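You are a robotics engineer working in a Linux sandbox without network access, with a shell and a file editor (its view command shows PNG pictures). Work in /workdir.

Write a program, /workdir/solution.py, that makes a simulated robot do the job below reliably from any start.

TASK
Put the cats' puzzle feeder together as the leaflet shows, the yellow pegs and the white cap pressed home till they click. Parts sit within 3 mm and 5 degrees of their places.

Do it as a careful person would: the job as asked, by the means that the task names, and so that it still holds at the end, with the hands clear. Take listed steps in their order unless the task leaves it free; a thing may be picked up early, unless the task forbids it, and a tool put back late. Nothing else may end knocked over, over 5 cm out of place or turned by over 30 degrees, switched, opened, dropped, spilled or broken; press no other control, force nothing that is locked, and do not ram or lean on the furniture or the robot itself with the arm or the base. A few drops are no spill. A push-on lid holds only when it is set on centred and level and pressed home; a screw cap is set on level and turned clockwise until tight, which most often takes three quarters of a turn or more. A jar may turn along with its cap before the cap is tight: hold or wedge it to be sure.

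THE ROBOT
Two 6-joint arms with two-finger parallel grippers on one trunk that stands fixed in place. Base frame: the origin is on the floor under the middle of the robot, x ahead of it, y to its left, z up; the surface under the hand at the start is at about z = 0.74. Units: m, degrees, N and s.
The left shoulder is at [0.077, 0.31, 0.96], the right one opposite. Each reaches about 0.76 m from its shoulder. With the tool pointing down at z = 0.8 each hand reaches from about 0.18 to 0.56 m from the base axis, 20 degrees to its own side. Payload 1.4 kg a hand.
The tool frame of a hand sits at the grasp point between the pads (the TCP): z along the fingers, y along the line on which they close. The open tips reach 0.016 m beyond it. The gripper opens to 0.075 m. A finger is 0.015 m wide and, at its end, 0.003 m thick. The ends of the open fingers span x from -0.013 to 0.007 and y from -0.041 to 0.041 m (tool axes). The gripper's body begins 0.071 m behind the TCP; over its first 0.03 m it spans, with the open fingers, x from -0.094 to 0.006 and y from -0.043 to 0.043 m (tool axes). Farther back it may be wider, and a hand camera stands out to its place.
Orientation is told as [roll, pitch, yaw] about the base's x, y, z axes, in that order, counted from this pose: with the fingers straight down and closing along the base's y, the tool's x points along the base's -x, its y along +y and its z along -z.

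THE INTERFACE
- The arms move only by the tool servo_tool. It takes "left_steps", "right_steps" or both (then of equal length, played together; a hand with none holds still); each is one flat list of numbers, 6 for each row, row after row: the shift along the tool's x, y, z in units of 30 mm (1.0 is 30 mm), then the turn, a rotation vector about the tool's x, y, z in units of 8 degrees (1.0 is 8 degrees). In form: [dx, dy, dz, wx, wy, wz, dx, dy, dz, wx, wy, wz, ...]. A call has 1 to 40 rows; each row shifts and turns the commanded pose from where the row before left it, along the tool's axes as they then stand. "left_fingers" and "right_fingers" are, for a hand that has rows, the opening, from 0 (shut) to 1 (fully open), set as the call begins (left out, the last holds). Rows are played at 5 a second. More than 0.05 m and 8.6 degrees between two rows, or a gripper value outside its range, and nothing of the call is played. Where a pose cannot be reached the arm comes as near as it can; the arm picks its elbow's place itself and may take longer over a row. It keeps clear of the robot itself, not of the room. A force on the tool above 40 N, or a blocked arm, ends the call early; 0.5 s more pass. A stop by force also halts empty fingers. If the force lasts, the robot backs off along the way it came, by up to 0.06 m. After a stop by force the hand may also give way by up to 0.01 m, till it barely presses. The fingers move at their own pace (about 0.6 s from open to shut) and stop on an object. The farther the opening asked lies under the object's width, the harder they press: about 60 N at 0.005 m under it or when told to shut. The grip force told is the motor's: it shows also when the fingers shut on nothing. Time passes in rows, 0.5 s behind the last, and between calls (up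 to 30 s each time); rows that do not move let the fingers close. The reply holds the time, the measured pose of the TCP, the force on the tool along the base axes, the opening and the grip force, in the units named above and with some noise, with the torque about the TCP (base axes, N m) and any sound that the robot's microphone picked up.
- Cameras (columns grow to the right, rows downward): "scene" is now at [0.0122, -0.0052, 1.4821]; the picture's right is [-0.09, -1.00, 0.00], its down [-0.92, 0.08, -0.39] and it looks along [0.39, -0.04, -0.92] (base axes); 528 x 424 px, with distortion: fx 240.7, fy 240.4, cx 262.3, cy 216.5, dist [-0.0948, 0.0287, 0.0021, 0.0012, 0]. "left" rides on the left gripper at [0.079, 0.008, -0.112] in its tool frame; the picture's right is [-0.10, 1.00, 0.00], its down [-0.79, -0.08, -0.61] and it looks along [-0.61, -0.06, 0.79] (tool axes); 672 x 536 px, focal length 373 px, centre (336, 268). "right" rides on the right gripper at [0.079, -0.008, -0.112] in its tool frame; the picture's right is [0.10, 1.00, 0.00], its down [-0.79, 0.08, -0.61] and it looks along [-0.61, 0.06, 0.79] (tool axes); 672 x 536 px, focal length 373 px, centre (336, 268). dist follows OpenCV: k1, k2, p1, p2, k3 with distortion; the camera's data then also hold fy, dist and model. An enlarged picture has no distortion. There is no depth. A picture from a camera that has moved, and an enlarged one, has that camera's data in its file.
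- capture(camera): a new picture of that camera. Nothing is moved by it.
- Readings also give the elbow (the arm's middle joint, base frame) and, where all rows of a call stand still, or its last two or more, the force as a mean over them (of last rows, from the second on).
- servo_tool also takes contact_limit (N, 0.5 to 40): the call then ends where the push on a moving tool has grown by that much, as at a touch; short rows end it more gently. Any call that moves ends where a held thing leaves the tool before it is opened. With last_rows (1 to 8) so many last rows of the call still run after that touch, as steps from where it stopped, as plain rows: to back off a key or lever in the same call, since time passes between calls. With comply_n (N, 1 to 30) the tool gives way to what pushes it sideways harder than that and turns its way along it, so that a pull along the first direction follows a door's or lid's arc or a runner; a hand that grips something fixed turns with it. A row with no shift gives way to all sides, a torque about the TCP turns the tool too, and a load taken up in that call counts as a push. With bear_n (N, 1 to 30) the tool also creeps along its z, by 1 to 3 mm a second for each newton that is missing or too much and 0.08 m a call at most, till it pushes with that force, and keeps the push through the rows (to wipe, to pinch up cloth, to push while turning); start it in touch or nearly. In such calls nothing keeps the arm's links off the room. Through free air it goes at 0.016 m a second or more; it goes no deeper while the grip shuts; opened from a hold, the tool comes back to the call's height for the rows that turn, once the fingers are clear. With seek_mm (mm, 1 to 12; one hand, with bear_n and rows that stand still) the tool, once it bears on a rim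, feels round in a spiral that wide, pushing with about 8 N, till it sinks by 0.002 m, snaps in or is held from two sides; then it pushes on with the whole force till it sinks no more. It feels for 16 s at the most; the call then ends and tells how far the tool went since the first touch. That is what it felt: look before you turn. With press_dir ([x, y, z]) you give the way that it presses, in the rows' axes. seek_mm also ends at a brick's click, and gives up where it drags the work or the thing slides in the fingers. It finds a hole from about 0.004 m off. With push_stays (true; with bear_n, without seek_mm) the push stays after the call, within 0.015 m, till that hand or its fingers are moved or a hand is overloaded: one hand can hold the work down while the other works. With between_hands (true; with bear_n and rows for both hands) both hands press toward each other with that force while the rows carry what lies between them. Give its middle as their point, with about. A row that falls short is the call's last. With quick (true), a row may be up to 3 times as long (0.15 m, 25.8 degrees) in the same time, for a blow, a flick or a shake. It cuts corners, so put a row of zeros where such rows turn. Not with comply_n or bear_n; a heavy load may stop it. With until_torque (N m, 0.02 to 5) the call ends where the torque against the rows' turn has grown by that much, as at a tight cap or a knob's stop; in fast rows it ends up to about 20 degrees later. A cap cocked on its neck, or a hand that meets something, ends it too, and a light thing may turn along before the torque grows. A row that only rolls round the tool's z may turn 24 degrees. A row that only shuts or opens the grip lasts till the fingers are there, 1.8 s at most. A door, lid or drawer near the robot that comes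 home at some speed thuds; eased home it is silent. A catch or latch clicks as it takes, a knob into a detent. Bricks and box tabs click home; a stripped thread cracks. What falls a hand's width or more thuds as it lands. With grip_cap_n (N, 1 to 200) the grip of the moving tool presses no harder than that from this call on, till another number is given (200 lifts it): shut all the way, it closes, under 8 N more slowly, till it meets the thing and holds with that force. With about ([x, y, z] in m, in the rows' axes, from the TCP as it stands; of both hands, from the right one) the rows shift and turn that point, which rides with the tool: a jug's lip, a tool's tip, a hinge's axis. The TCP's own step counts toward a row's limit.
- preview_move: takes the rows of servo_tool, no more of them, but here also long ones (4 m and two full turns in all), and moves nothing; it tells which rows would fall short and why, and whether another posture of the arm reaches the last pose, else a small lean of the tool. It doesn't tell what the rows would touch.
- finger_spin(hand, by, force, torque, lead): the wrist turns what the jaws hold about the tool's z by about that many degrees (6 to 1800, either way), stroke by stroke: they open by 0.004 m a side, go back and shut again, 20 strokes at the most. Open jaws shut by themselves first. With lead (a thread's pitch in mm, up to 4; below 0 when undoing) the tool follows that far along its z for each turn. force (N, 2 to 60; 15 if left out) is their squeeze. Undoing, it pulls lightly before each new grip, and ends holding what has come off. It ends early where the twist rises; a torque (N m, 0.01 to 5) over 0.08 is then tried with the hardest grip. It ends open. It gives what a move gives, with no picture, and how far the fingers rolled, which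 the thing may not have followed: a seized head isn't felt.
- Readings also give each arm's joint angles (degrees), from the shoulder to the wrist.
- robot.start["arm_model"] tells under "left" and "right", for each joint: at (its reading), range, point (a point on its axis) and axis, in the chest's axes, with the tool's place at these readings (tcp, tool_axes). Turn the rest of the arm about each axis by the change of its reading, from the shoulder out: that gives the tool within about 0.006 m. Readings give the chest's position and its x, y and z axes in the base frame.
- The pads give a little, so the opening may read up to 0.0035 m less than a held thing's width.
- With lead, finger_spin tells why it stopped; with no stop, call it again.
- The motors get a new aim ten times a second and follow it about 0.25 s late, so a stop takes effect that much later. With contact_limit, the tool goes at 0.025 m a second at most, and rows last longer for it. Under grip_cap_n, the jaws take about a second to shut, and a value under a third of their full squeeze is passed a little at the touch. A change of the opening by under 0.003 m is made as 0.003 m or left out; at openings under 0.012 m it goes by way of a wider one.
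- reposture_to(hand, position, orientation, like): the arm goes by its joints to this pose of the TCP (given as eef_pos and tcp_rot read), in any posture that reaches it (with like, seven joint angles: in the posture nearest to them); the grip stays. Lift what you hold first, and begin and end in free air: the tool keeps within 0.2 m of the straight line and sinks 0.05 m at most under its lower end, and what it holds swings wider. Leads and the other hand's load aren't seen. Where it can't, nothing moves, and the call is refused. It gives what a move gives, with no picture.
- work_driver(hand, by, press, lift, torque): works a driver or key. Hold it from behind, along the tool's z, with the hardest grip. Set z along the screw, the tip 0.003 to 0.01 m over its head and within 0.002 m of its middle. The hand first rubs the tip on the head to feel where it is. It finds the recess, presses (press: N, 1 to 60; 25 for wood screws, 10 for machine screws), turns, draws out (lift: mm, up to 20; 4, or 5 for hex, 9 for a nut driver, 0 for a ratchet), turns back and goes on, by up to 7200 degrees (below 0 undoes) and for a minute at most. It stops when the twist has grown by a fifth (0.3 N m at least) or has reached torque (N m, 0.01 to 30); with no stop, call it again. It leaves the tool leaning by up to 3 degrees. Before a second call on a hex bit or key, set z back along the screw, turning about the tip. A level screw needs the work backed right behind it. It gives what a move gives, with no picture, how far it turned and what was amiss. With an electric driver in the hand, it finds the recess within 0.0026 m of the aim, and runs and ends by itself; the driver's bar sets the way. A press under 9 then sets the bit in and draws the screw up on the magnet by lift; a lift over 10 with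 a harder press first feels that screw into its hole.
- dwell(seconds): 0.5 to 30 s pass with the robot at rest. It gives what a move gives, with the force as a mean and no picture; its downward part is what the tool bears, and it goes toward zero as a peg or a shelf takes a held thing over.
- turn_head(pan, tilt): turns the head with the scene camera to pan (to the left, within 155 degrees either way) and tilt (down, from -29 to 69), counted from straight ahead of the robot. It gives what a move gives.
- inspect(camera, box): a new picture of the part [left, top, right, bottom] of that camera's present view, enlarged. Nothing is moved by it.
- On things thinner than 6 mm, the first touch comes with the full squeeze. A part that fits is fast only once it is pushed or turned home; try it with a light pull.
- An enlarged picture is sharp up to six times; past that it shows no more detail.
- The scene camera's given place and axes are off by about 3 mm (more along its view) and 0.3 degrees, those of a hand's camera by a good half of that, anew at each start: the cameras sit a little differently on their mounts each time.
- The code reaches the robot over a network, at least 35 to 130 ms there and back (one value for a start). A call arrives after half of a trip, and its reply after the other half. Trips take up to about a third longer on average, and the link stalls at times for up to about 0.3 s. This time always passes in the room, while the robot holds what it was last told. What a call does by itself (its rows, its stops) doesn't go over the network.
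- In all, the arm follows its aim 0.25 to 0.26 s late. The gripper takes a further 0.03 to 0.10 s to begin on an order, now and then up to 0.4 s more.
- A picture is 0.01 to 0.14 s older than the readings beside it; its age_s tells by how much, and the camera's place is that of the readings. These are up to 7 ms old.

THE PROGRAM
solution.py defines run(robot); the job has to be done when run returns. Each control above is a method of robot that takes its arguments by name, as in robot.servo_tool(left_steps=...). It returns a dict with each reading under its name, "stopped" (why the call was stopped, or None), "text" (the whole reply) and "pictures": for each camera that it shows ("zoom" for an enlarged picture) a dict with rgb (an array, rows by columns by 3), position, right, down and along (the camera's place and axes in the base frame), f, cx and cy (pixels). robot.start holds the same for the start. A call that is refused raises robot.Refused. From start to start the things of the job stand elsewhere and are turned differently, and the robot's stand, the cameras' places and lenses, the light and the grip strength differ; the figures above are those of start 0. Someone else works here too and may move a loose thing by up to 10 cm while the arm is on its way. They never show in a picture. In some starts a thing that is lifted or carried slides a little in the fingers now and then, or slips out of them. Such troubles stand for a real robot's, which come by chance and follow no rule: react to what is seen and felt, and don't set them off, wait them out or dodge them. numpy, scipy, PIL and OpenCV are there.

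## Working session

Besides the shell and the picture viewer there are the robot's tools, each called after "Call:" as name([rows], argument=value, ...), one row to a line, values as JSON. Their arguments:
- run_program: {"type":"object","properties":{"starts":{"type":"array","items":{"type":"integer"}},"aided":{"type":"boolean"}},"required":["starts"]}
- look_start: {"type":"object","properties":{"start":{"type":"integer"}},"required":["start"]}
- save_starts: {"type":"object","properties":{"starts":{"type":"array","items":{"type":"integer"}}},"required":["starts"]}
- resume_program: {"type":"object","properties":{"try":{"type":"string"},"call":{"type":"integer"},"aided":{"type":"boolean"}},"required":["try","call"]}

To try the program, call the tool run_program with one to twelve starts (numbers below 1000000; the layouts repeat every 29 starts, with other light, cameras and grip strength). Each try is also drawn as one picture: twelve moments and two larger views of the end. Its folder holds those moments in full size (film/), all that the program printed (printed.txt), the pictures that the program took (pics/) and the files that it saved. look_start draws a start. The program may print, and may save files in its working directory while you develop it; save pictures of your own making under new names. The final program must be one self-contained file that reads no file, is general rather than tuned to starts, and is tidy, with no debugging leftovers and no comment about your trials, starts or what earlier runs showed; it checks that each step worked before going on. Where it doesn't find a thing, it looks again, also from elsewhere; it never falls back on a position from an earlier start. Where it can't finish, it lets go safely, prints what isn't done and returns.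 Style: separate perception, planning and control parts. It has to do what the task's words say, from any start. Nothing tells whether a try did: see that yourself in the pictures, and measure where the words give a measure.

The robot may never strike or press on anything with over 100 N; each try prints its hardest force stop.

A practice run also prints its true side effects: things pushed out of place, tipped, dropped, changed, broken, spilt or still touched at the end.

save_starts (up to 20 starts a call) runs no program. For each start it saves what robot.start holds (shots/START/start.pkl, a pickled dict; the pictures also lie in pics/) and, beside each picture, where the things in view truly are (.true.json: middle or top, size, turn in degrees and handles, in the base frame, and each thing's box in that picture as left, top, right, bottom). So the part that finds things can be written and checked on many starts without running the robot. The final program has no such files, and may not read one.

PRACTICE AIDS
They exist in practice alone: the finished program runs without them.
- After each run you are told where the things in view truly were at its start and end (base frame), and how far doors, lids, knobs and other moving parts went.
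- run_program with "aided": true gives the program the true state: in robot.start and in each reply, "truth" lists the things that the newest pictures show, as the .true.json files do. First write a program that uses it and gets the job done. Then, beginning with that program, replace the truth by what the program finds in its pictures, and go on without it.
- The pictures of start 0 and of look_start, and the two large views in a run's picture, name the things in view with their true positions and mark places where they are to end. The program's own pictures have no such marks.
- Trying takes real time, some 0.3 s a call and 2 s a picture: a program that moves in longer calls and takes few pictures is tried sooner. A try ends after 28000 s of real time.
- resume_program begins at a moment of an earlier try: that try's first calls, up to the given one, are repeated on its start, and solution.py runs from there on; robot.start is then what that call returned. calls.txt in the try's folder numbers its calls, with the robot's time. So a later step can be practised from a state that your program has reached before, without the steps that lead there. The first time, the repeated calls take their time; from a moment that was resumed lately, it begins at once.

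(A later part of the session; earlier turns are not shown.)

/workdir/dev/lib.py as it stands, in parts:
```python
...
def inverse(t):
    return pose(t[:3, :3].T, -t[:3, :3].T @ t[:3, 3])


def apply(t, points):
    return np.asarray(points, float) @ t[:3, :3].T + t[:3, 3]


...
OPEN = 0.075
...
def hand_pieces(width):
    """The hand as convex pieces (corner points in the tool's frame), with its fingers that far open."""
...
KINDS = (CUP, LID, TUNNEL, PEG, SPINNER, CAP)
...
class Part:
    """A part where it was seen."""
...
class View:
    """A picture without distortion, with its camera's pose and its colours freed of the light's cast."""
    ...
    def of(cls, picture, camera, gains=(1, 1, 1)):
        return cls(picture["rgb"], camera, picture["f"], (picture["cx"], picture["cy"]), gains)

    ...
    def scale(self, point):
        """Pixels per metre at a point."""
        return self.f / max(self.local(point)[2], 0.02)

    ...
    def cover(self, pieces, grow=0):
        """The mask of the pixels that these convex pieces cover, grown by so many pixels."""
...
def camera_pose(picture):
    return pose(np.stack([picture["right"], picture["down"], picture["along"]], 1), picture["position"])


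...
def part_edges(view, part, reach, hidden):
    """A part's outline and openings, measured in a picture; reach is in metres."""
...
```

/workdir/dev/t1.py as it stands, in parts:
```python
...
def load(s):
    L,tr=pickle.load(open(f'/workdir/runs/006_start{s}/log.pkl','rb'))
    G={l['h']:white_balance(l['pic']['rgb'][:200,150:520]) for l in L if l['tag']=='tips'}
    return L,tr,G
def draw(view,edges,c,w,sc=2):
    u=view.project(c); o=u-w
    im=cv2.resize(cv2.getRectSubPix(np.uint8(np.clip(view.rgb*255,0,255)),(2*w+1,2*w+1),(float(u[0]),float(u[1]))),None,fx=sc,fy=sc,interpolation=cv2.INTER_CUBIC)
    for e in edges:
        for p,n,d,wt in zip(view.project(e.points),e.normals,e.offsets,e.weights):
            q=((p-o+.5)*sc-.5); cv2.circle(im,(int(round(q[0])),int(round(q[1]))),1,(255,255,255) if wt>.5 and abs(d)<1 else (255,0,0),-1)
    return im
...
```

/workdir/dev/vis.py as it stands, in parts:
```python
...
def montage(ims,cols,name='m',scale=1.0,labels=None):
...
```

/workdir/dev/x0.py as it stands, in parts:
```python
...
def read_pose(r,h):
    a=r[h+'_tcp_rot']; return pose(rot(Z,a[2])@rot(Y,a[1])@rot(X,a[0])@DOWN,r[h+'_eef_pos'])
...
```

View /workdir/v/m.png

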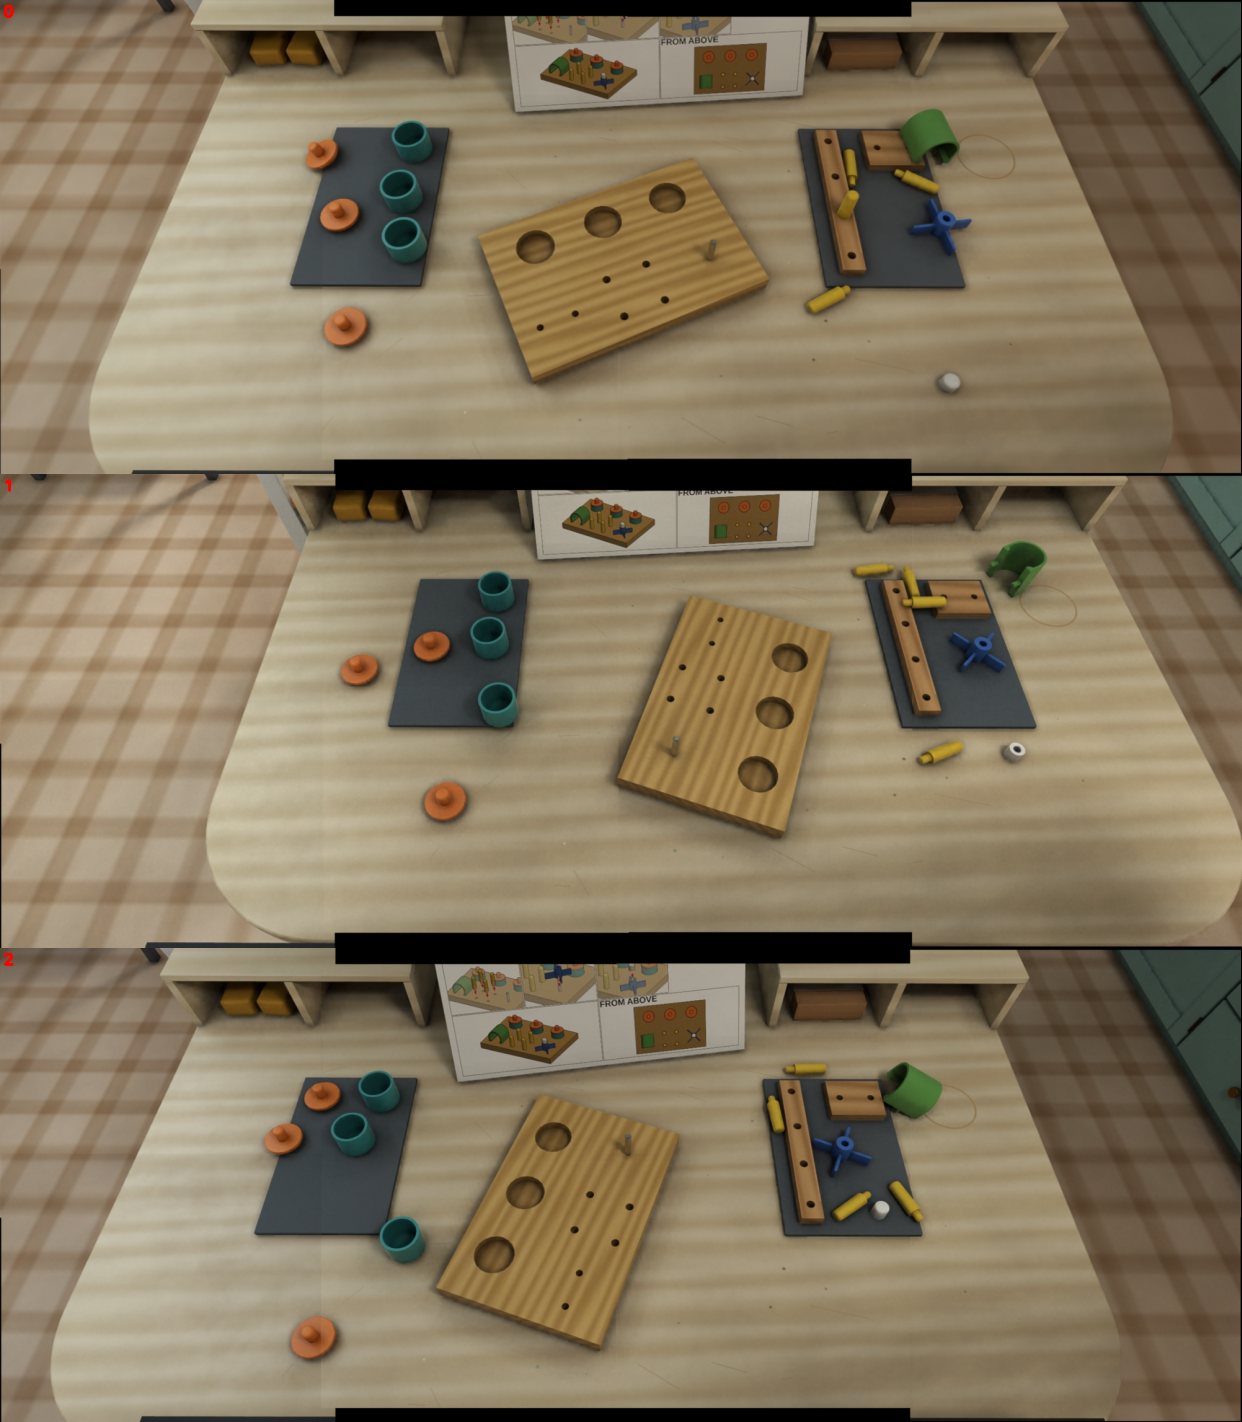

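```bash
cd /workdir/dev && cat > t6.py <<'E'
from shapefit import *
import glob
def zooms(name):
    D=[]
    for f in sorted(glob.glob('/workdir/runs/0[01]*/log.pkl')):
        if int(f.split('/')[3][:3]) not in (7,8,10): continue
        for l in pickle.load(open(f,'rb')):
            if l['tag']=='partz' and l['fit'][0]==name:
                v=View.of(l['pic'],l['true']@inverse(read_pose(l['r'],l['h']))@camera_pose(l['pic']),l['gains'])
                D.append(dict(v=v,hid=v.cover([apply(l['true'],p) for p in hand_pieces(OPEN)],30),P=l['fit'][1]))
    return D
if __name__=='__main__':
    ims=[]
    for k in KINDS:
        for d in zooms(k.name)[:2]:
            v=d['v']; E=part_edges(v,Part(k,d['P']),.001,d['hid']); w=int(k.radius*v.scale(d['P'][:3,3])*1.0)
            ims.append(cv2.resize(draw(v,E,d['P'][:3,3],w,1),(390,390),interpolation=cv2.INTER_AREA))
    montage(ims,4)
E
python3 t6.py
```

```text
(no output)
```

View /workdir/v/m.png

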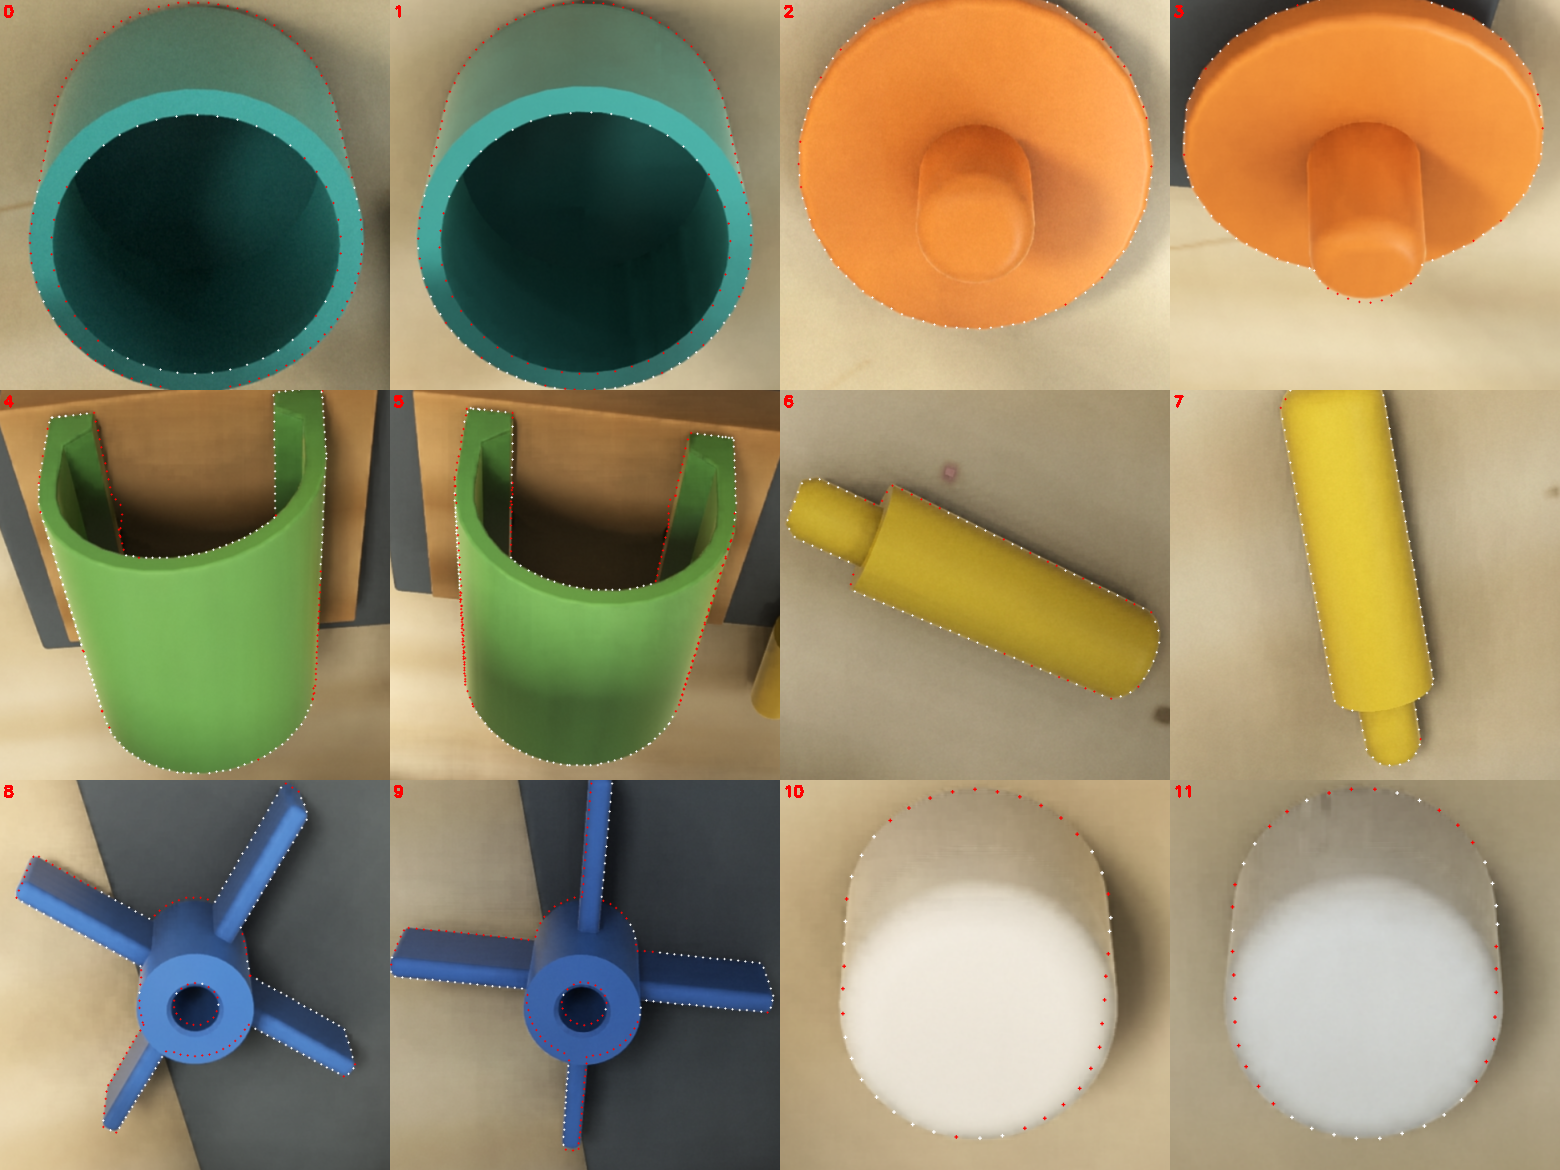

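```bash
cd /workdir; wc -l src/*.py dev/*.py; cat src/a_geometry.py src/b_robot.py
```

```text
   103 src/a_geometry.py
    84 src/b_robot.py
    95 src/c_things.py
   284 src/d_vision.py
   301 src/e_finding.py
   105 src/f_armmodel.py
     9 dev/build.py
    38 dev/e1.py
    48 dev/e2.py
    59 dev/e3.py
    22 dev/g1.py
    88 dev/g2.py
    34 dev/g3.py
    18 dev/g4.py
    86 dev/kin.py
   972 dev/lib.py
    11 dev/r1.py
    15 dev/s1.py
    52 dev/shapefit.py
    37 dev/t1.py
    36 dev/t2.py
    17 dev/t3.py
    32 dev/t4.py
     6 dev/t5.py
    18 dev/t6.py
    12 dev/vis.py
   102 dev/x0.py
    54 dev/x1.py
    35 dev/x1b.py
    63 dev/x2.py
    16 dev/x2b.py
    19 dev/x3.py
    42 dev/x4.py
    30 dev/x5.py
    30 dev/x6.py
  2973 total
"""Puts the cats' puzzle feeder together with two arms.

The file has five parts: geometry, models (robot and things), perception, planning and control.
Poses are 4 x 4 matrices in the base frame; lengths are in metres and angles in degrees.
"""
import itertools
from dataclasses import dataclass, field

import cv2
import numpy as np
from scipy.ndimage import gaussian_filter1d, map_coordinates
from scipy.spatial import ConvexHull
from scipy.spatial.transform import Rotation
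import pickle, time, sys, traceback  #dbg

# ======================================================================================================================
# Geometry
# ======================================================================================================================

X, Y, Z = np.eye(3)


def unit(v):
    v = np.asarray(v, float)
    return v / np.maximum(np.linalg.norm(v, axis=-1, keepdims=True), 1e-12)


def turn(rotvec):
    """The rotation matrix of a rotation vector (radians)."""
    return cv2.Rodrigues(np.asarray(rotvec, float))[0]


def rot(axis, degrees):
    return turn(unit(axis) * np.radians(degrees))


def rotvec_of(rotation):
    return Rotation.from_matrix(rotation).as_rotvec()


def turn_onto(a, b):
    """The shortest rotation that takes direction a onto direction b."""
    a, b = unit(a), unit(b)
    axis = np.cross(a, b)
    if np.linalg.norm(axis) < 1e-9:
        axis = np.cross(a, X if abs(a[0]) < 0.9 else Y)
    return turn(unit(axis) * np.arctan2(np.linalg.norm(np.cross(a, b)), a @ b))


def angle_between(a, b):
    return np.degrees(np.arccos(np.clip(unit(a) @ unit(b), -1, 1)))


def heading(v):
    return np.degrees(np.arctan2(v[1], v[0]))


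def wrap(degrees, period=360):
    return (degrees + period / 2) % period - period / 2


def pose(rotation=np.eye(3), position=(0, 0, 0)):
    t = np.eye(4)
    t[:3, :3], t[:3, 3] = rotation, position
    return t


def inverse(t):
    return pose(t[:3, :3].T, -t[:3, :3].T @ t[:3, 3])


def apply(t, points):
    return np.asarray(points, float) @ t[:3, :3].T + t[:3, 3]


def shifted(t, offset):
    return pose(t[:3, :3], t[:3, 3] + offset)


def nudged(t, twist):
    """The pose shifted by twist[:3] and turned by twist[3:] about its own origin, along the outer axes."""
    return pose(turn(twist[3:]) @ t[:3, :3], t[:3, 3] + twist[:3])


def twist_between(a, b):
    """The twist that nudges pose a onto pose b."""
    return np.r_[b[:3, 3] - a[:3, 3], rotvec_of(b[:3, :3] @ a[:3, :3].T)]


def gap(a, b):
    """The distance and the angle between two poses."""
    twist = twist_between(a, b)
    return np.linalg.norm(twist[:3]), np.degrees(np.linalg.norm(twist[3:]))


def blend(a, b, step=0.03, swing=7.0):
    """Evenly spaced poses on the straight way from a to b, both included."""
    distance, angle = gap(a, b)
    count = int(max(1, np.ceil(distance / step), np.ceil(angle / swing)))
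    twist = twist_between(a, b)
    return [nudged(a, twist * k / count) for k in range(count + 1)]


# ======================================================================================================================
# Models: the robot
# ======================================================================================================================

SIDE = {"left": 1, "right": -1}
DOWN = np.diag([-1.0, 1.0, -1.0])  # the tool's axes with the fingers straight down
SHOULDER_OUT, UPPER_ARM, FOREARM, FOREARM_BEND, WRIST = 0.02, 0.264, 0.2522, 13.76, 0.074
WRIST_TO_TCP = np.array([0.044, 0.0, 0.1664])
JOINT_RANGE = np.array([[-110, 110], [-88, 118], [2, 175], [-88, 88], [-88, 88], [-118, 118]], float)
STRAIGHT_ELBOW = FOREARM_BEND + 8  # the elbow is kept this far from its stretched position
OPEN = 0.075
TIP = 0.015  # how far the fingertips reach beyond the TCP
LENS = {"left": np.array([0.079, 0.008, -0.112]), "right": np.array([0.079, -0.008, -0.112])}

# Slices through a finger: z, the span in x, and the inner and outer face's distance from the pad's plane.
FINGER = np.array([[TIP, -0.006, 0.007, 0.0, 0.003], [-0.012, -0.026, 0.007, 0.0, 0.006],
                   [-0.033, -0.046, 0.007, 0.001, 0.014], [-0.045, -0.063, 0.007, 0.002, 0.020],
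                   [-0.052, -0.095, 0.007, 0.002, 0.024], [-0.070, -0.096, 0.007, 0.002, 0.024]])


def shoulder(side):
    return np.array([0.06, 0.3 * SIDE[side], 0.96])


def arm_frames(q, side):
    """A point on each joint's axis, the axes, and the tool's pose.

    The angles are: the arm's heading, three pitches, the wrist's sideways lean and the hand's spin.
    """
    base = rot(Z, q[0])
    upper = shoulder(side) + base @ [SHOULDER_OUT, 0, 0]
    elbow = upper + base @ rot(Y, q[1]) @ [0, 0, UPPER_ARM]
    wrist = elbow + base @ rot(Y, q[1] + q[2] - FOREARM_BEND) @ [0, 0, FOREARM]
    pitched = base @ rot(Y, q[1] + q[2] + q[3] - 180)
    centre = wrist - pitched[:, 2] * WRIST
    leaned = pitched @ rot(X, q[4])
    tool = leaned @ rot(Z, q[5]) @ DOWN
    points = np.array([shoulder(side), upper, elbow, wrist, centre, centre])
    axes = np.array([Z, base[:, 1], base[:, 1], base[:, 1], pitched[:, 0], leaned[:, 2]])
    return points, axes, pose(tool, centre + tool @ WRIST_TO_TCP)


def forward(q, side):
    return arm_frames(q, side)[2]


def solve_arm(poses, side):
    """The joint angles for one or many tool poses, and how many degrees they stay inside their ranges."""
    poses = np.asarray(poses)
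    axes = poses[..., :3, :3]
    centre = poses[..., :3, 3] - axes @ WRIST_TO_TCP - shoulder(side)
    yaw = np.arctan2(centre[..., 1], centre[..., 0])
    m = axes @ DOWN
    along = np.cos(yaw)[..., None] * m[..., 0, :] + np.sin(yaw)[..., None] * m[..., 1, :]
    across = -np.sin(yaw)[..., None] * m[..., 0, :] + np.cos(yaw)[..., None] * m[..., 1, :]
    lean = np.arcsin(np.clip(-across[..., 2], -1, 1))
    pitch = np.arctan2(along[..., 2], m[..., 2, 2])
    spin = np.arctan2(across[..., 0], across[..., 1])
    out = np.hypot(centre[..., 0], centre[..., 1]) - SHOULDER_OUT + WRIST * np.sin(pitch)
    up = centre[..., 2] + WRIST * np.cos(pitch)
    cosine = (out ** 2 + up ** 2 - UPPER_ARM ** 2 - FOREARM ** 2) / (2 * UPPER_ARM * FOREARM)
    bend = np.arccos(np.clip(cosine, -1, 1))
    lift = np.arctan2(out, up) - np.arctan2(FOREARM * np.sin(bend), UPPER_ARM + FOREARM * np.cos(bend))
    elbow = bend + np.radians(FOREARM_BEND)
    q = np.degrees(np.stack([yaw, lift, elbow, pitch + np.pi - lift - elbow, lean, spin], -1))
    margin = np.minimum(q - JOINT_RANGE[:, 0], JOINT_RANGE[:, 1] - q).min(-1)
    return q, np.minimum(margin, (q[..., 2] - STRAIGHT_ELBOW) / 2 - 100 * np.maximum(cosine - 1, 0))


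def box_corners(low, high):
    return np.array(list(itertools.product(*zip(low, high))), float)


def hand_pieces(width):
    """The hand as convex pieces (corner points in the tool's frame), with its fingers that far open."""
    pieces = []
    for sign in (1, -1):
        slices = [box_corners((x0, sign * (width / 2 + y0), z), (x1, sign * (width / 2 + y1), z))
                  for z, x0, x1, y0, y1 in FINGER]
        pieces += [np.vstack(pair) for pair in zip(slices[:-1], slices[1:])]
    pieces.append(box_corners((-0.095, -0.043, -0.10), (0.008, 0.043, -0.061)))
    return pieces
```

```bash
cd /workdir; cat src/c_things.py src/d_vision.py
```

```text
# ======================================================================================================================
# Models: the feeder's parts
# ======================================================================================================================

def ring(radius, z, count=32, middle=(0, 0)):
    a = (np.arange(count) + 0.5) * 2 * np.pi / count
    return np.c_[middle[0] + radius * np.cos(a), middle[1] + radius * np.sin(a), np.full(count, z)]


def lathe(*profile, middle=(0, 0), count=32):
    """A convex round piece from (radius, height) pairs in millimetres."""
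    return np.vstack([ring(r / 1000, z / 1000, count, middle) for r, z in profile])


def prism(corners, half_length):
    """A convex piece from (x, z) corners in millimetres, drawn out along y."""
    return np.array([(x, y, z) for x, z in corners for y in (-half_length, half_length)]) / 1000


def block(low, high):
    return box_corners(low, high) / 1000


def tunnel_pieces():
    arc = np.radians(np.linspace(0, 180, 13))
    wall = [[(r * np.cos(a), 2.5 + r * np.sin(a)) for r in (23.2, 26.5)] for a in arc]
    pieces = [prism(a + b, 28) for a, b in zip(wall[:-1], wall[1:])]
    for s in (1, -1):
        pieces.append(prism([(s * x, z) for x in (23.2, 26.5) for z in (-17, 2.5)], 28))
        pieces.append(prism([(s * x, z) for x, z in ((17.5, -17), (26.5, -17), (17.5, -12), (23.2, -8))], 28))
    return pieces + [lathe((1.8, -29), (3.5, -27), (3.5, -17), middle=(s * 0.0215, 0), count=16) for s in (1, -1)]


@dataclass(eq=False)
class Kind:
    """A sort of part. Its frame lies in the middle of its bounding box, with z up as it sits on the feeder."""
    name: str
    pieces: list  # convex pieces
    colour: tuple  # hue, hue tolerance, least saturation
    bores: tuple = ()  # openings: radius, height, and whether they face up (1) or down (-1)
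    period: float = 0  # the turn about z after which it looks the same; 0 for round parts

    def __post_init__(self):
        self.points = np.vstack(self.pieces)
        self.radius = np.linalg.norm(self.points, axis=1).max()
        self.bottom = self.points[:, 2].min()


CUP = Kind("cup", [lathe((21.5, -18), (23, -16.5), (23, 18))], (180, 22, 0.42), ((0.020, 0.018, 1),))
LID = Kind("lid", [lathe((18, -14.5), (19.5, -9.5)), lathe((24, -9.5), (24, -6.5), (23, -5.5)),
                   lathe((7.5, -6), (7, 11.5), (4, 14.5))], (23, 7, 0.62))
TUNNEL = Kind("tunnel", tunnel_pieces(), (102, 28, 0.35), period=180)
PEG = Kind("peg", [lathe((3.3, -29), (4.5, -27), (4.5, -17)), lathe((8, -17), (7.2, 26.8), (5.2, 29))], (50, 7, 0.66))
SPINNER = Kind("spinner", [lathe((11, -14.5), (11, 14.5)), block((-38, -1.7, -12), (38, 1.7, 6)),
                           block((-1.7, -38, -12), (1.7, 38, 6))], (219, 20, 0.45),
               ((0.0043, 0.0145, 1), (0.0043, -0.0145, -1)), period=90)
CAP = Kind("cap", [lathe((9, -9), (8.2, 7), (6.8, 9))], None, ((0.004, -0.009, -1),))
KINDS = (CUP, LID, TUNNEL, PEG, SPINNER, CAP)

# The board's frame lies under its middle, with x along the row of wells.
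BOARD_HALF, BOARD_TOP = np.array([0.15, 0.10]), 0.022
WELLS = [(-0.09, 0.055), (0.0, 0.055), (0.09, 0.055)]
PEG_HOLES = [(-0.028, -0.022), (0.024, -0.022), (-0.028, -0.074), (0.024, -0.074)]
TUNNEL_HOLES = [(-0.1215, -0.048), (-0.0785, -0.048)]
AXLE = (0.098, -0.048)
WELL_RADIUS, PEG_HOLE_RADIUS, TUNNEL_HOLE_RADIUS = 0.0237, 0.00475, 0.00395
AXLE_PIECE = lathe((4, 22), (4, 65), (3, 66), middle=AXLE, count=16)
BOARD_PIECE = box_corners((*-BOARD_HALF, 0), (*BOARD_HALF, BOARD_TOP))

# The trays that the parts come on; the larger one bears a rack for the pegs and a stand for the tunnel.
TABLE = 0.74
CUP_TRAY = [block((-125, -80, 0), (125, 80, 6))]
SPINNER_TRAY = [block((-125, -85, 0), (125, 85, 6)), block((-110, 37, 6), (110, 67, 20)),
                block((52, -74, 6), (108, 4, 20))]


@dataclass(eq=False)
class Part:
    """A part where it was seen."""
    kind: Kind
    pose: np.ndarray
    score: float = 1.0

    @property
    def position(self):
        return self.pose[:3, 3]

    @property
    def tilt(self):
        return angle_between(self.pose[:3, 2], Z)

    def pieces(self):
        return [apply(self.pose, piece) for piece in self.kind.pieces]


# ======================================================================================================================
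# Perception: pictures, colours and edges
# ======================================================================================================================

TABLE_COLOUR = np.array([1.0, 0.915, 0.735])  # the table's wood under neutral light


class View:
    """A picture without distortion, with its camera's pose and its colours freed of the light's cast."""

    def __init__(self, rgb, camera, f, centre, gains=(1, 1, 1)):
        self.rgb = cv2.GaussianBlur(rgb.astype(np.float32) * np.float32(gains) / 255, (0, 0), 0.6)
        self.camera, self.f, self.centre = camera, f, np.asarray(centre, float)
        self.size = np.array(rgb.shape[1::-1])

    @classmethod
    def of(cls, picture, camera, gains=(1, 1, 1)):
        return cls(picture["rgb"], camera, picture["f"], (picture["cx"], picture["cy"]), gains)

    @property
    def eye(self):
        return self.camera[:3, 3]

    def local(self, points):
        return (np.asarray(points, float) - self.eye) @ self.camera[:3, :3]

    def project(self, points):
        q = self.local(points)
        return self.centre + self.f * q[..., :2] / np.maximum(q[..., 2:], 0.004)

    def scale(self, point):
        """Pixels per metre at a point."""
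        return self.f / max(self.local(point)[2], 0.02)

    def on_level(self, pixels, z):
        """Where the rays through these pixels meet the level z."""
        xy = (np.asarray(pixels, float) - self.centre) / self.f
        rays = np.concatenate([xy, np.ones_like(xy[..., :1])], -1) @ self.camera[:3, :3].T
        return self.eye + rays * ((z - self.eye[2]) / rays[..., 2:])

    def inside(self, pixels, border=0):
        return np.all((pixels >= border) & (pixels <= self.size - 1 - border), -1)

    def colours(self, pixels):
        grid = np.float32(pixels).reshape(-1, pixels.shape[-2], 2)
        return cv2.remap(self.rgb, grid, None, cv2.INTER_LINEAR, borderMode=cv2.BORDER_REPLICATE).reshape(
            *pixels.shape[:-1], 3)

    def cover(self, pieces, grow=0):
        """The mask of the pixels that these convex pieces cover, grown by so many pixels."""
        mask = np.zeros(self.size[::-1], np.uint8)
        for piece in pieces:
            if self.local(piece)[:, 2].max() > 0.02:
                hull = cv2.convexHull(np.int32(np.clip(self.project(piece), -2e4, 2e4) * 8))
                cv2.fillConvexPoly(mask, hull, 1, shift=3)
                if grow:
                    cv2.polylines(mask, [hull], True, 1, 2 * int(round(grow)) + 1, shift=3)
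        return mask > 0

    def lookup(self, mask, pixels):
        """A mask's values at pixels; what lies outside the picture counts as set."""
        x, y = np.moveaxis(np.clip(np.rint(pixels).astype(int), 0, self.size - 1), -1, 0)
        return mask[y, x] | ~self.inside(pixels)


def camera_pose(picture):
    return pose(np.stack([picture["right"], picture["down"], picture["along"]], 1), picture["position"])


def white_balance(table_pixels):
    """The gains that give the table's wood its neutral colour."""
    pixels = table_pixels.reshape(-1, 3).astype(float) + 1
    bright = pixels[pixels.sum(1) >= np.percentile(pixels.sum(1), 30)]
    gains = TABLE_COLOUR / np.median(bright / bright[:, :1], 0)
    return gains / gains.mean()


def ramp(value, low, high):
    return np.clip((value - low) / (high - low), 0, 1)


def hue_saturation(rgb):
    hsv = cv2.cvtColor(np.float32(rgb).reshape(-1, 1, 3), cv2.COLOR_RGB2HSV).reshape(rgb.shape)
    return hsv[..., 0], hsv[..., 1], hsv[..., 2]


def likeness(kind, rgb):
    """How much colours look like a kind of part, from 0 to 1."""
    hue, saturation, value = hue_saturation(rgb)
    if kind.colour is None:
        return ramp(saturation, 0.30, 0.14) * ramp(value, 0.22, 0.36)
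    middle, tolerance, least = kind.colour
    return (ramp(np.abs(wrap(hue - middle)), tolerance + 2, tolerance - 2) * ramp(saturation, least - 0.08, least + 0.08)
            * ramp(value, 0.03, 0.07))


@dataclass
class Edges:
    """Points on a model's edges, their normals in a picture, and how far off the picture's edges were found."""
    view: View
    points: np.ndarray
    normals: np.ndarray
    offsets: np.ndarray
    weights: np.ndarray
    outer: np.ndarray  # which of them bound the thing against its background

    def jacobian(self, origin):
        """The change of the points' places along their normals for a twist about the origin."""
        x, y, z = self.view.local(self.points).T
        nx, ny = self.normals.T
        g = (self.view.f / z)[:, None] * np.c_[nx, ny, -(nx * x + ny * y) / z] @ self.view.camera[:3, :3].T
        return np.c_[g, np.cross(self.points - origin, g)]

    def agreement(self, tolerance):
        """How many of the points have an edge close by."""
        return np.sum(self.weights * ramp(np.abs(self.offsets), 1.5 * tolerance, 0.5 * tolerance))


def silhouette(view, pieces, spacing):
    """Points on the outline of a union of convex pieces, with the outward normals in the picture."""
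    points, normals, owners, fences = [], [], [], []
    for index, piece in enumerate(pieces):
        pixels = view.project(piece)
        order = cv2.convexHull(np.float32(pixels), returnPoints=False)[:, 0]
        corners, sides = pixels[order], pixels[np.roll(order, -1)] - pixels[order]
        lengths = np.maximum(np.linalg.norm(sides, axis=1), 1e-6)
        outward = np.c_[sides[:, 1], -sides[:, 0]] / lengths[:, None]
        fences.append((outward, np.sum(outward * corners, 1)))
        ends = np.cumsum(lengths)
        along = np.arange(spacing / 2, ends[-1], max(spacing, ends[-1] / 400))
        side = np.searchsorted(ends, along)
        share = (1 - (ends[side] - along) / lengths[side])[:, None]
        points.append(piece[order[side]] * (1 - share) + piece[np.roll(order, -1)[side]] * share)
        normals.append(outward[side])
        owners.append(np.full(len(side), index))
    points, normals, owners = np.vstack(points), np.vstack(normals), np.concatenate(owners)
    probes = view.project(points) + 1.5 * normals
    free = np.ones(len(points), bool)
    for index, (outward, limit) in enumerate(fences):
        free &= (owners == index) | ((probes @ outward.T - limit).max(1) > 0)
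    return points[free], normals[free]


def curve_normals(view, points, tangents, outward):
    """The normals in the picture of a curve's points, on the side that the outward directions point to."""
    pixels = view.project(points)
    along = unit(view.project(points + 1e-4 * tangents) - pixels)
    normals = np.c_[along[:, 1], -along[:, 0]]
    return normals * np.sign(np.sum(normals * (view.project(points + 1e-4 * outward) - pixels), 1))[:, None]


def circle(view, frame, middle, radius, spacing):
    """Points on a level circle of a frame, with the outward normals in the picture."""
    count = int(np.clip(2 * np.pi * radius * view.scale(apply(frame, middle)) / spacing, 12, 48))
    spokes = ring(1, 0, count) @ frame[:3, :3].T
    points = apply(frame, middle) + radius * spokes
    return points, curve_normals(view, points, np.cross(frame[:3, 2], spokes), spokes)


STRIDE = 0.5  # pixels between the samples across an edge


def find_edges(view, points, normals, reach, hidden, strength, outer=False):
    """Searches along each normal for the best edge; strength rates the places on the colour profiles."""
    reach = max(reach, 1.5)
    pixels = view.project(points)
    clear = view.local(points)[:, 2] > 0.03
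    for along in (-3, 0, 3):
        clear &= ~view.lookup(hidden, pixels + along * normals)
    points, normals, pixels = points[clear], normals[clear], pixels[clear]
    if not len(points):
        return Edges(view, points, normals, np.zeros(0), np.zeros(0), np.zeros(0, bool))
    steps = np.arange(-np.ceil(reach / STRIDE) - 7, np.ceil(reach / STRIDE) + 8) * STRIDE
    places = pixels[:, None] + steps[:, None] * normals[:, None]
    tangents = np.c_[-normals[:, 1], normals[:, 0]][:, None]
    profiles = sum(view.colours(places + side * tangents) for side in (-1, 0, 1)) / 3
    rating = strength(profiles) * ~view.lookup(hidden, places)
    best = 6 + np.argmax((rating * (1 - 0.4 * (steps / (reach + 1)) ** 2))[:, 6:-6], 1)
    rows = np.arange(len(best))
    for _ in range(2):
        best = np.clip(best + np.sign(rating[rows, best + 1] - rating[rows, best - 1]).astype(int)
                       * (np.maximum(rating[rows, best + 1], rating[rows, best - 1]) > rating[rows, best]),
                       5, len(steps) - 6)
    before, peak, after = (rating[rows, best + k] for k in (-1, 0, 1))
    fine = np.clip((after - before) / np.maximum(2 * (2 * peak - before - after), 1e-9), -1, 1)
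    weights = ramp(peak, 0.3, 1.0) * (peak >= np.maximum(before, after))
    return Edges(view, points, normals, steps[best] + fine * STRIDE, weights, np.full(len(points), outer))


def slope(profiles):
    return gaussian_filter1d(profiles, 1.2, axis=1, order=1) / STRIDE


def beside(values, pixels):
    """Profile values that many pixels farther out."""
    index = np.clip(np.arange(values.shape[1]) + int(round(pixels / STRIDE)), 0, values.shape[1] - 1)
    return values[:, index]


def contrast(profiles):
    return np.linalg.norm(slope(profiles), axis=2) / (profiles.mean((1, 2))[:, None] + 0.05)


def outline_strength(kind):
    """Rates edges that have the kind's colour within and another without."""
    def strength(profiles):
        like = likeness(kind, profiles)
        within = np.maximum(beside(like, -2), beside(like, -3))
        without = np.minimum(beside(like, 2), beside(like, 3))
        if kind.colour is None:
            return contrast(profiles) / 0.05 * (0.3 + 0.7 * within) * (1 - 0.5 * without)
        return contrast(profiles) / 0.05 * within * (1 - 0.9 * without)
    return strength


def hollow_strength(profiles):
    """Rates edges that are darker within."""
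    brightness = profiles.mean(2)
    return slope(brightness) / (brightness.mean(1, keepdims=True) + 0.02) / 0.05


def board_rim_strength(profiles):
    """Rates edges that have the board's top within, and its shaded side or something paler without."""
    hue, saturation, _ = hue_saturation(profiles)
    wood = beside(ramp(np.abs(hue - 39), 11, 7) * ramp(saturation, 0.36, 0.46), -2.5)
    return contrast(profiles) / 0.06 * wood * np.maximum(ramp(-slope(saturation), 0.005, 0.03),
                                                         ramp(-hollow_strength(profiles), 0.7, 1.5))


def part_edges(view, part, reach, hidden):
    """A part's outline and openings, measured in a picture; reach is in metres."""
    scale = view.scale(part.position)
    spacing = max(2.5, 0.0015 * scale)
    found = [find_edges(view, *silhouette(view, part.pieces(), spacing), reach * scale, hidden,
                        outline_strength(part.kind), outer=True)]
    for radius, z, facing in part.kind.bores:
        if facing * part.pose[:3, 2] @ unit(view.eye - apply(part.pose, (0, 0, z))) > 0.3:
            found.append(find_edges(view, *circle(view, part.pose, (0, 0, z), radius, spacing),
                                    min(reach, 0.5 * radius) * scale, hidden, hollow_strength))
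    return found


def refine(start, measure, spread, reaches, expected=None):
    """Fits a pose to edges.

    measure(pose, reach) gives a list of Edges; spread is the covariance of the twist by which the pose may differ
    from the expected one. Returns the pose, its covariance, and the last edges.
    """
    current, expected = start, start if expected is None else expected
    prior = np.zeros((7, 7))
    prior[:6, :6], prior[6, 6] = np.linalg.inv(spread), 1 / 0.35 ** 2  # the last unknown: outlines that seem too fat
    information = prior
    for reach in reaches:
        found = [e for e in measure(current, reach) if len(e.points)]
        if not found:
            break
        jacobian = np.vstack([np.c_[e.jacobian(current[:3, 3]), e.outer] for e in found])
        offsets = np.concatenate([e.offsets for e in found])
        weights = np.concatenate([e.weights for e in found])
        width = np.concatenate([np.full(len(e.points), max(0.6, 0.35 * reach * e.view.scale(e.points.mean(0))))
                                for e in found])
        weights = weights / (0.7 * width) ** 2 / max(1.0, weights.sum() / 40)
        pull = prior @ np.r_[twist_between(current, expected), 0]
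        step = np.zeros(7)
        for softness in (4, 2, 1, 1):
            robust = weights / (1 + ((offsets - jacobian @ step) / (softness * width)) ** 2) ** 2
            information = prior + jacobian.T @ (robust[:, None] * jacobian)
            step = np.linalg.solve(information, pull + jacobian.T @ (robust * offsets))
        current = nudged(current, step[:6])
    return current, np.linalg.inv(information)[:6, :6], measure(current, reaches[-1])


def spread_of(shift, angle):
    """A twist's covariance from its scatter along each axis, in metres and degrees."""
    return np.diag(np.r_[np.broadcast_to(shift, 3), np.radians(np.broadcast_to(angle, 3))] ** 2)


def agreement(edges, tolerance=0.0006):
    """How many model points have an edge close by, and how many were looked at."""
    seen = [e for e in edges if len(e.points)]
    return (sum(e.agreement(max(0.9, tolerance * e.view.scale(e.points.mean(0)))) for e in seen),
            sum(len(e.points) for e in seen))
```

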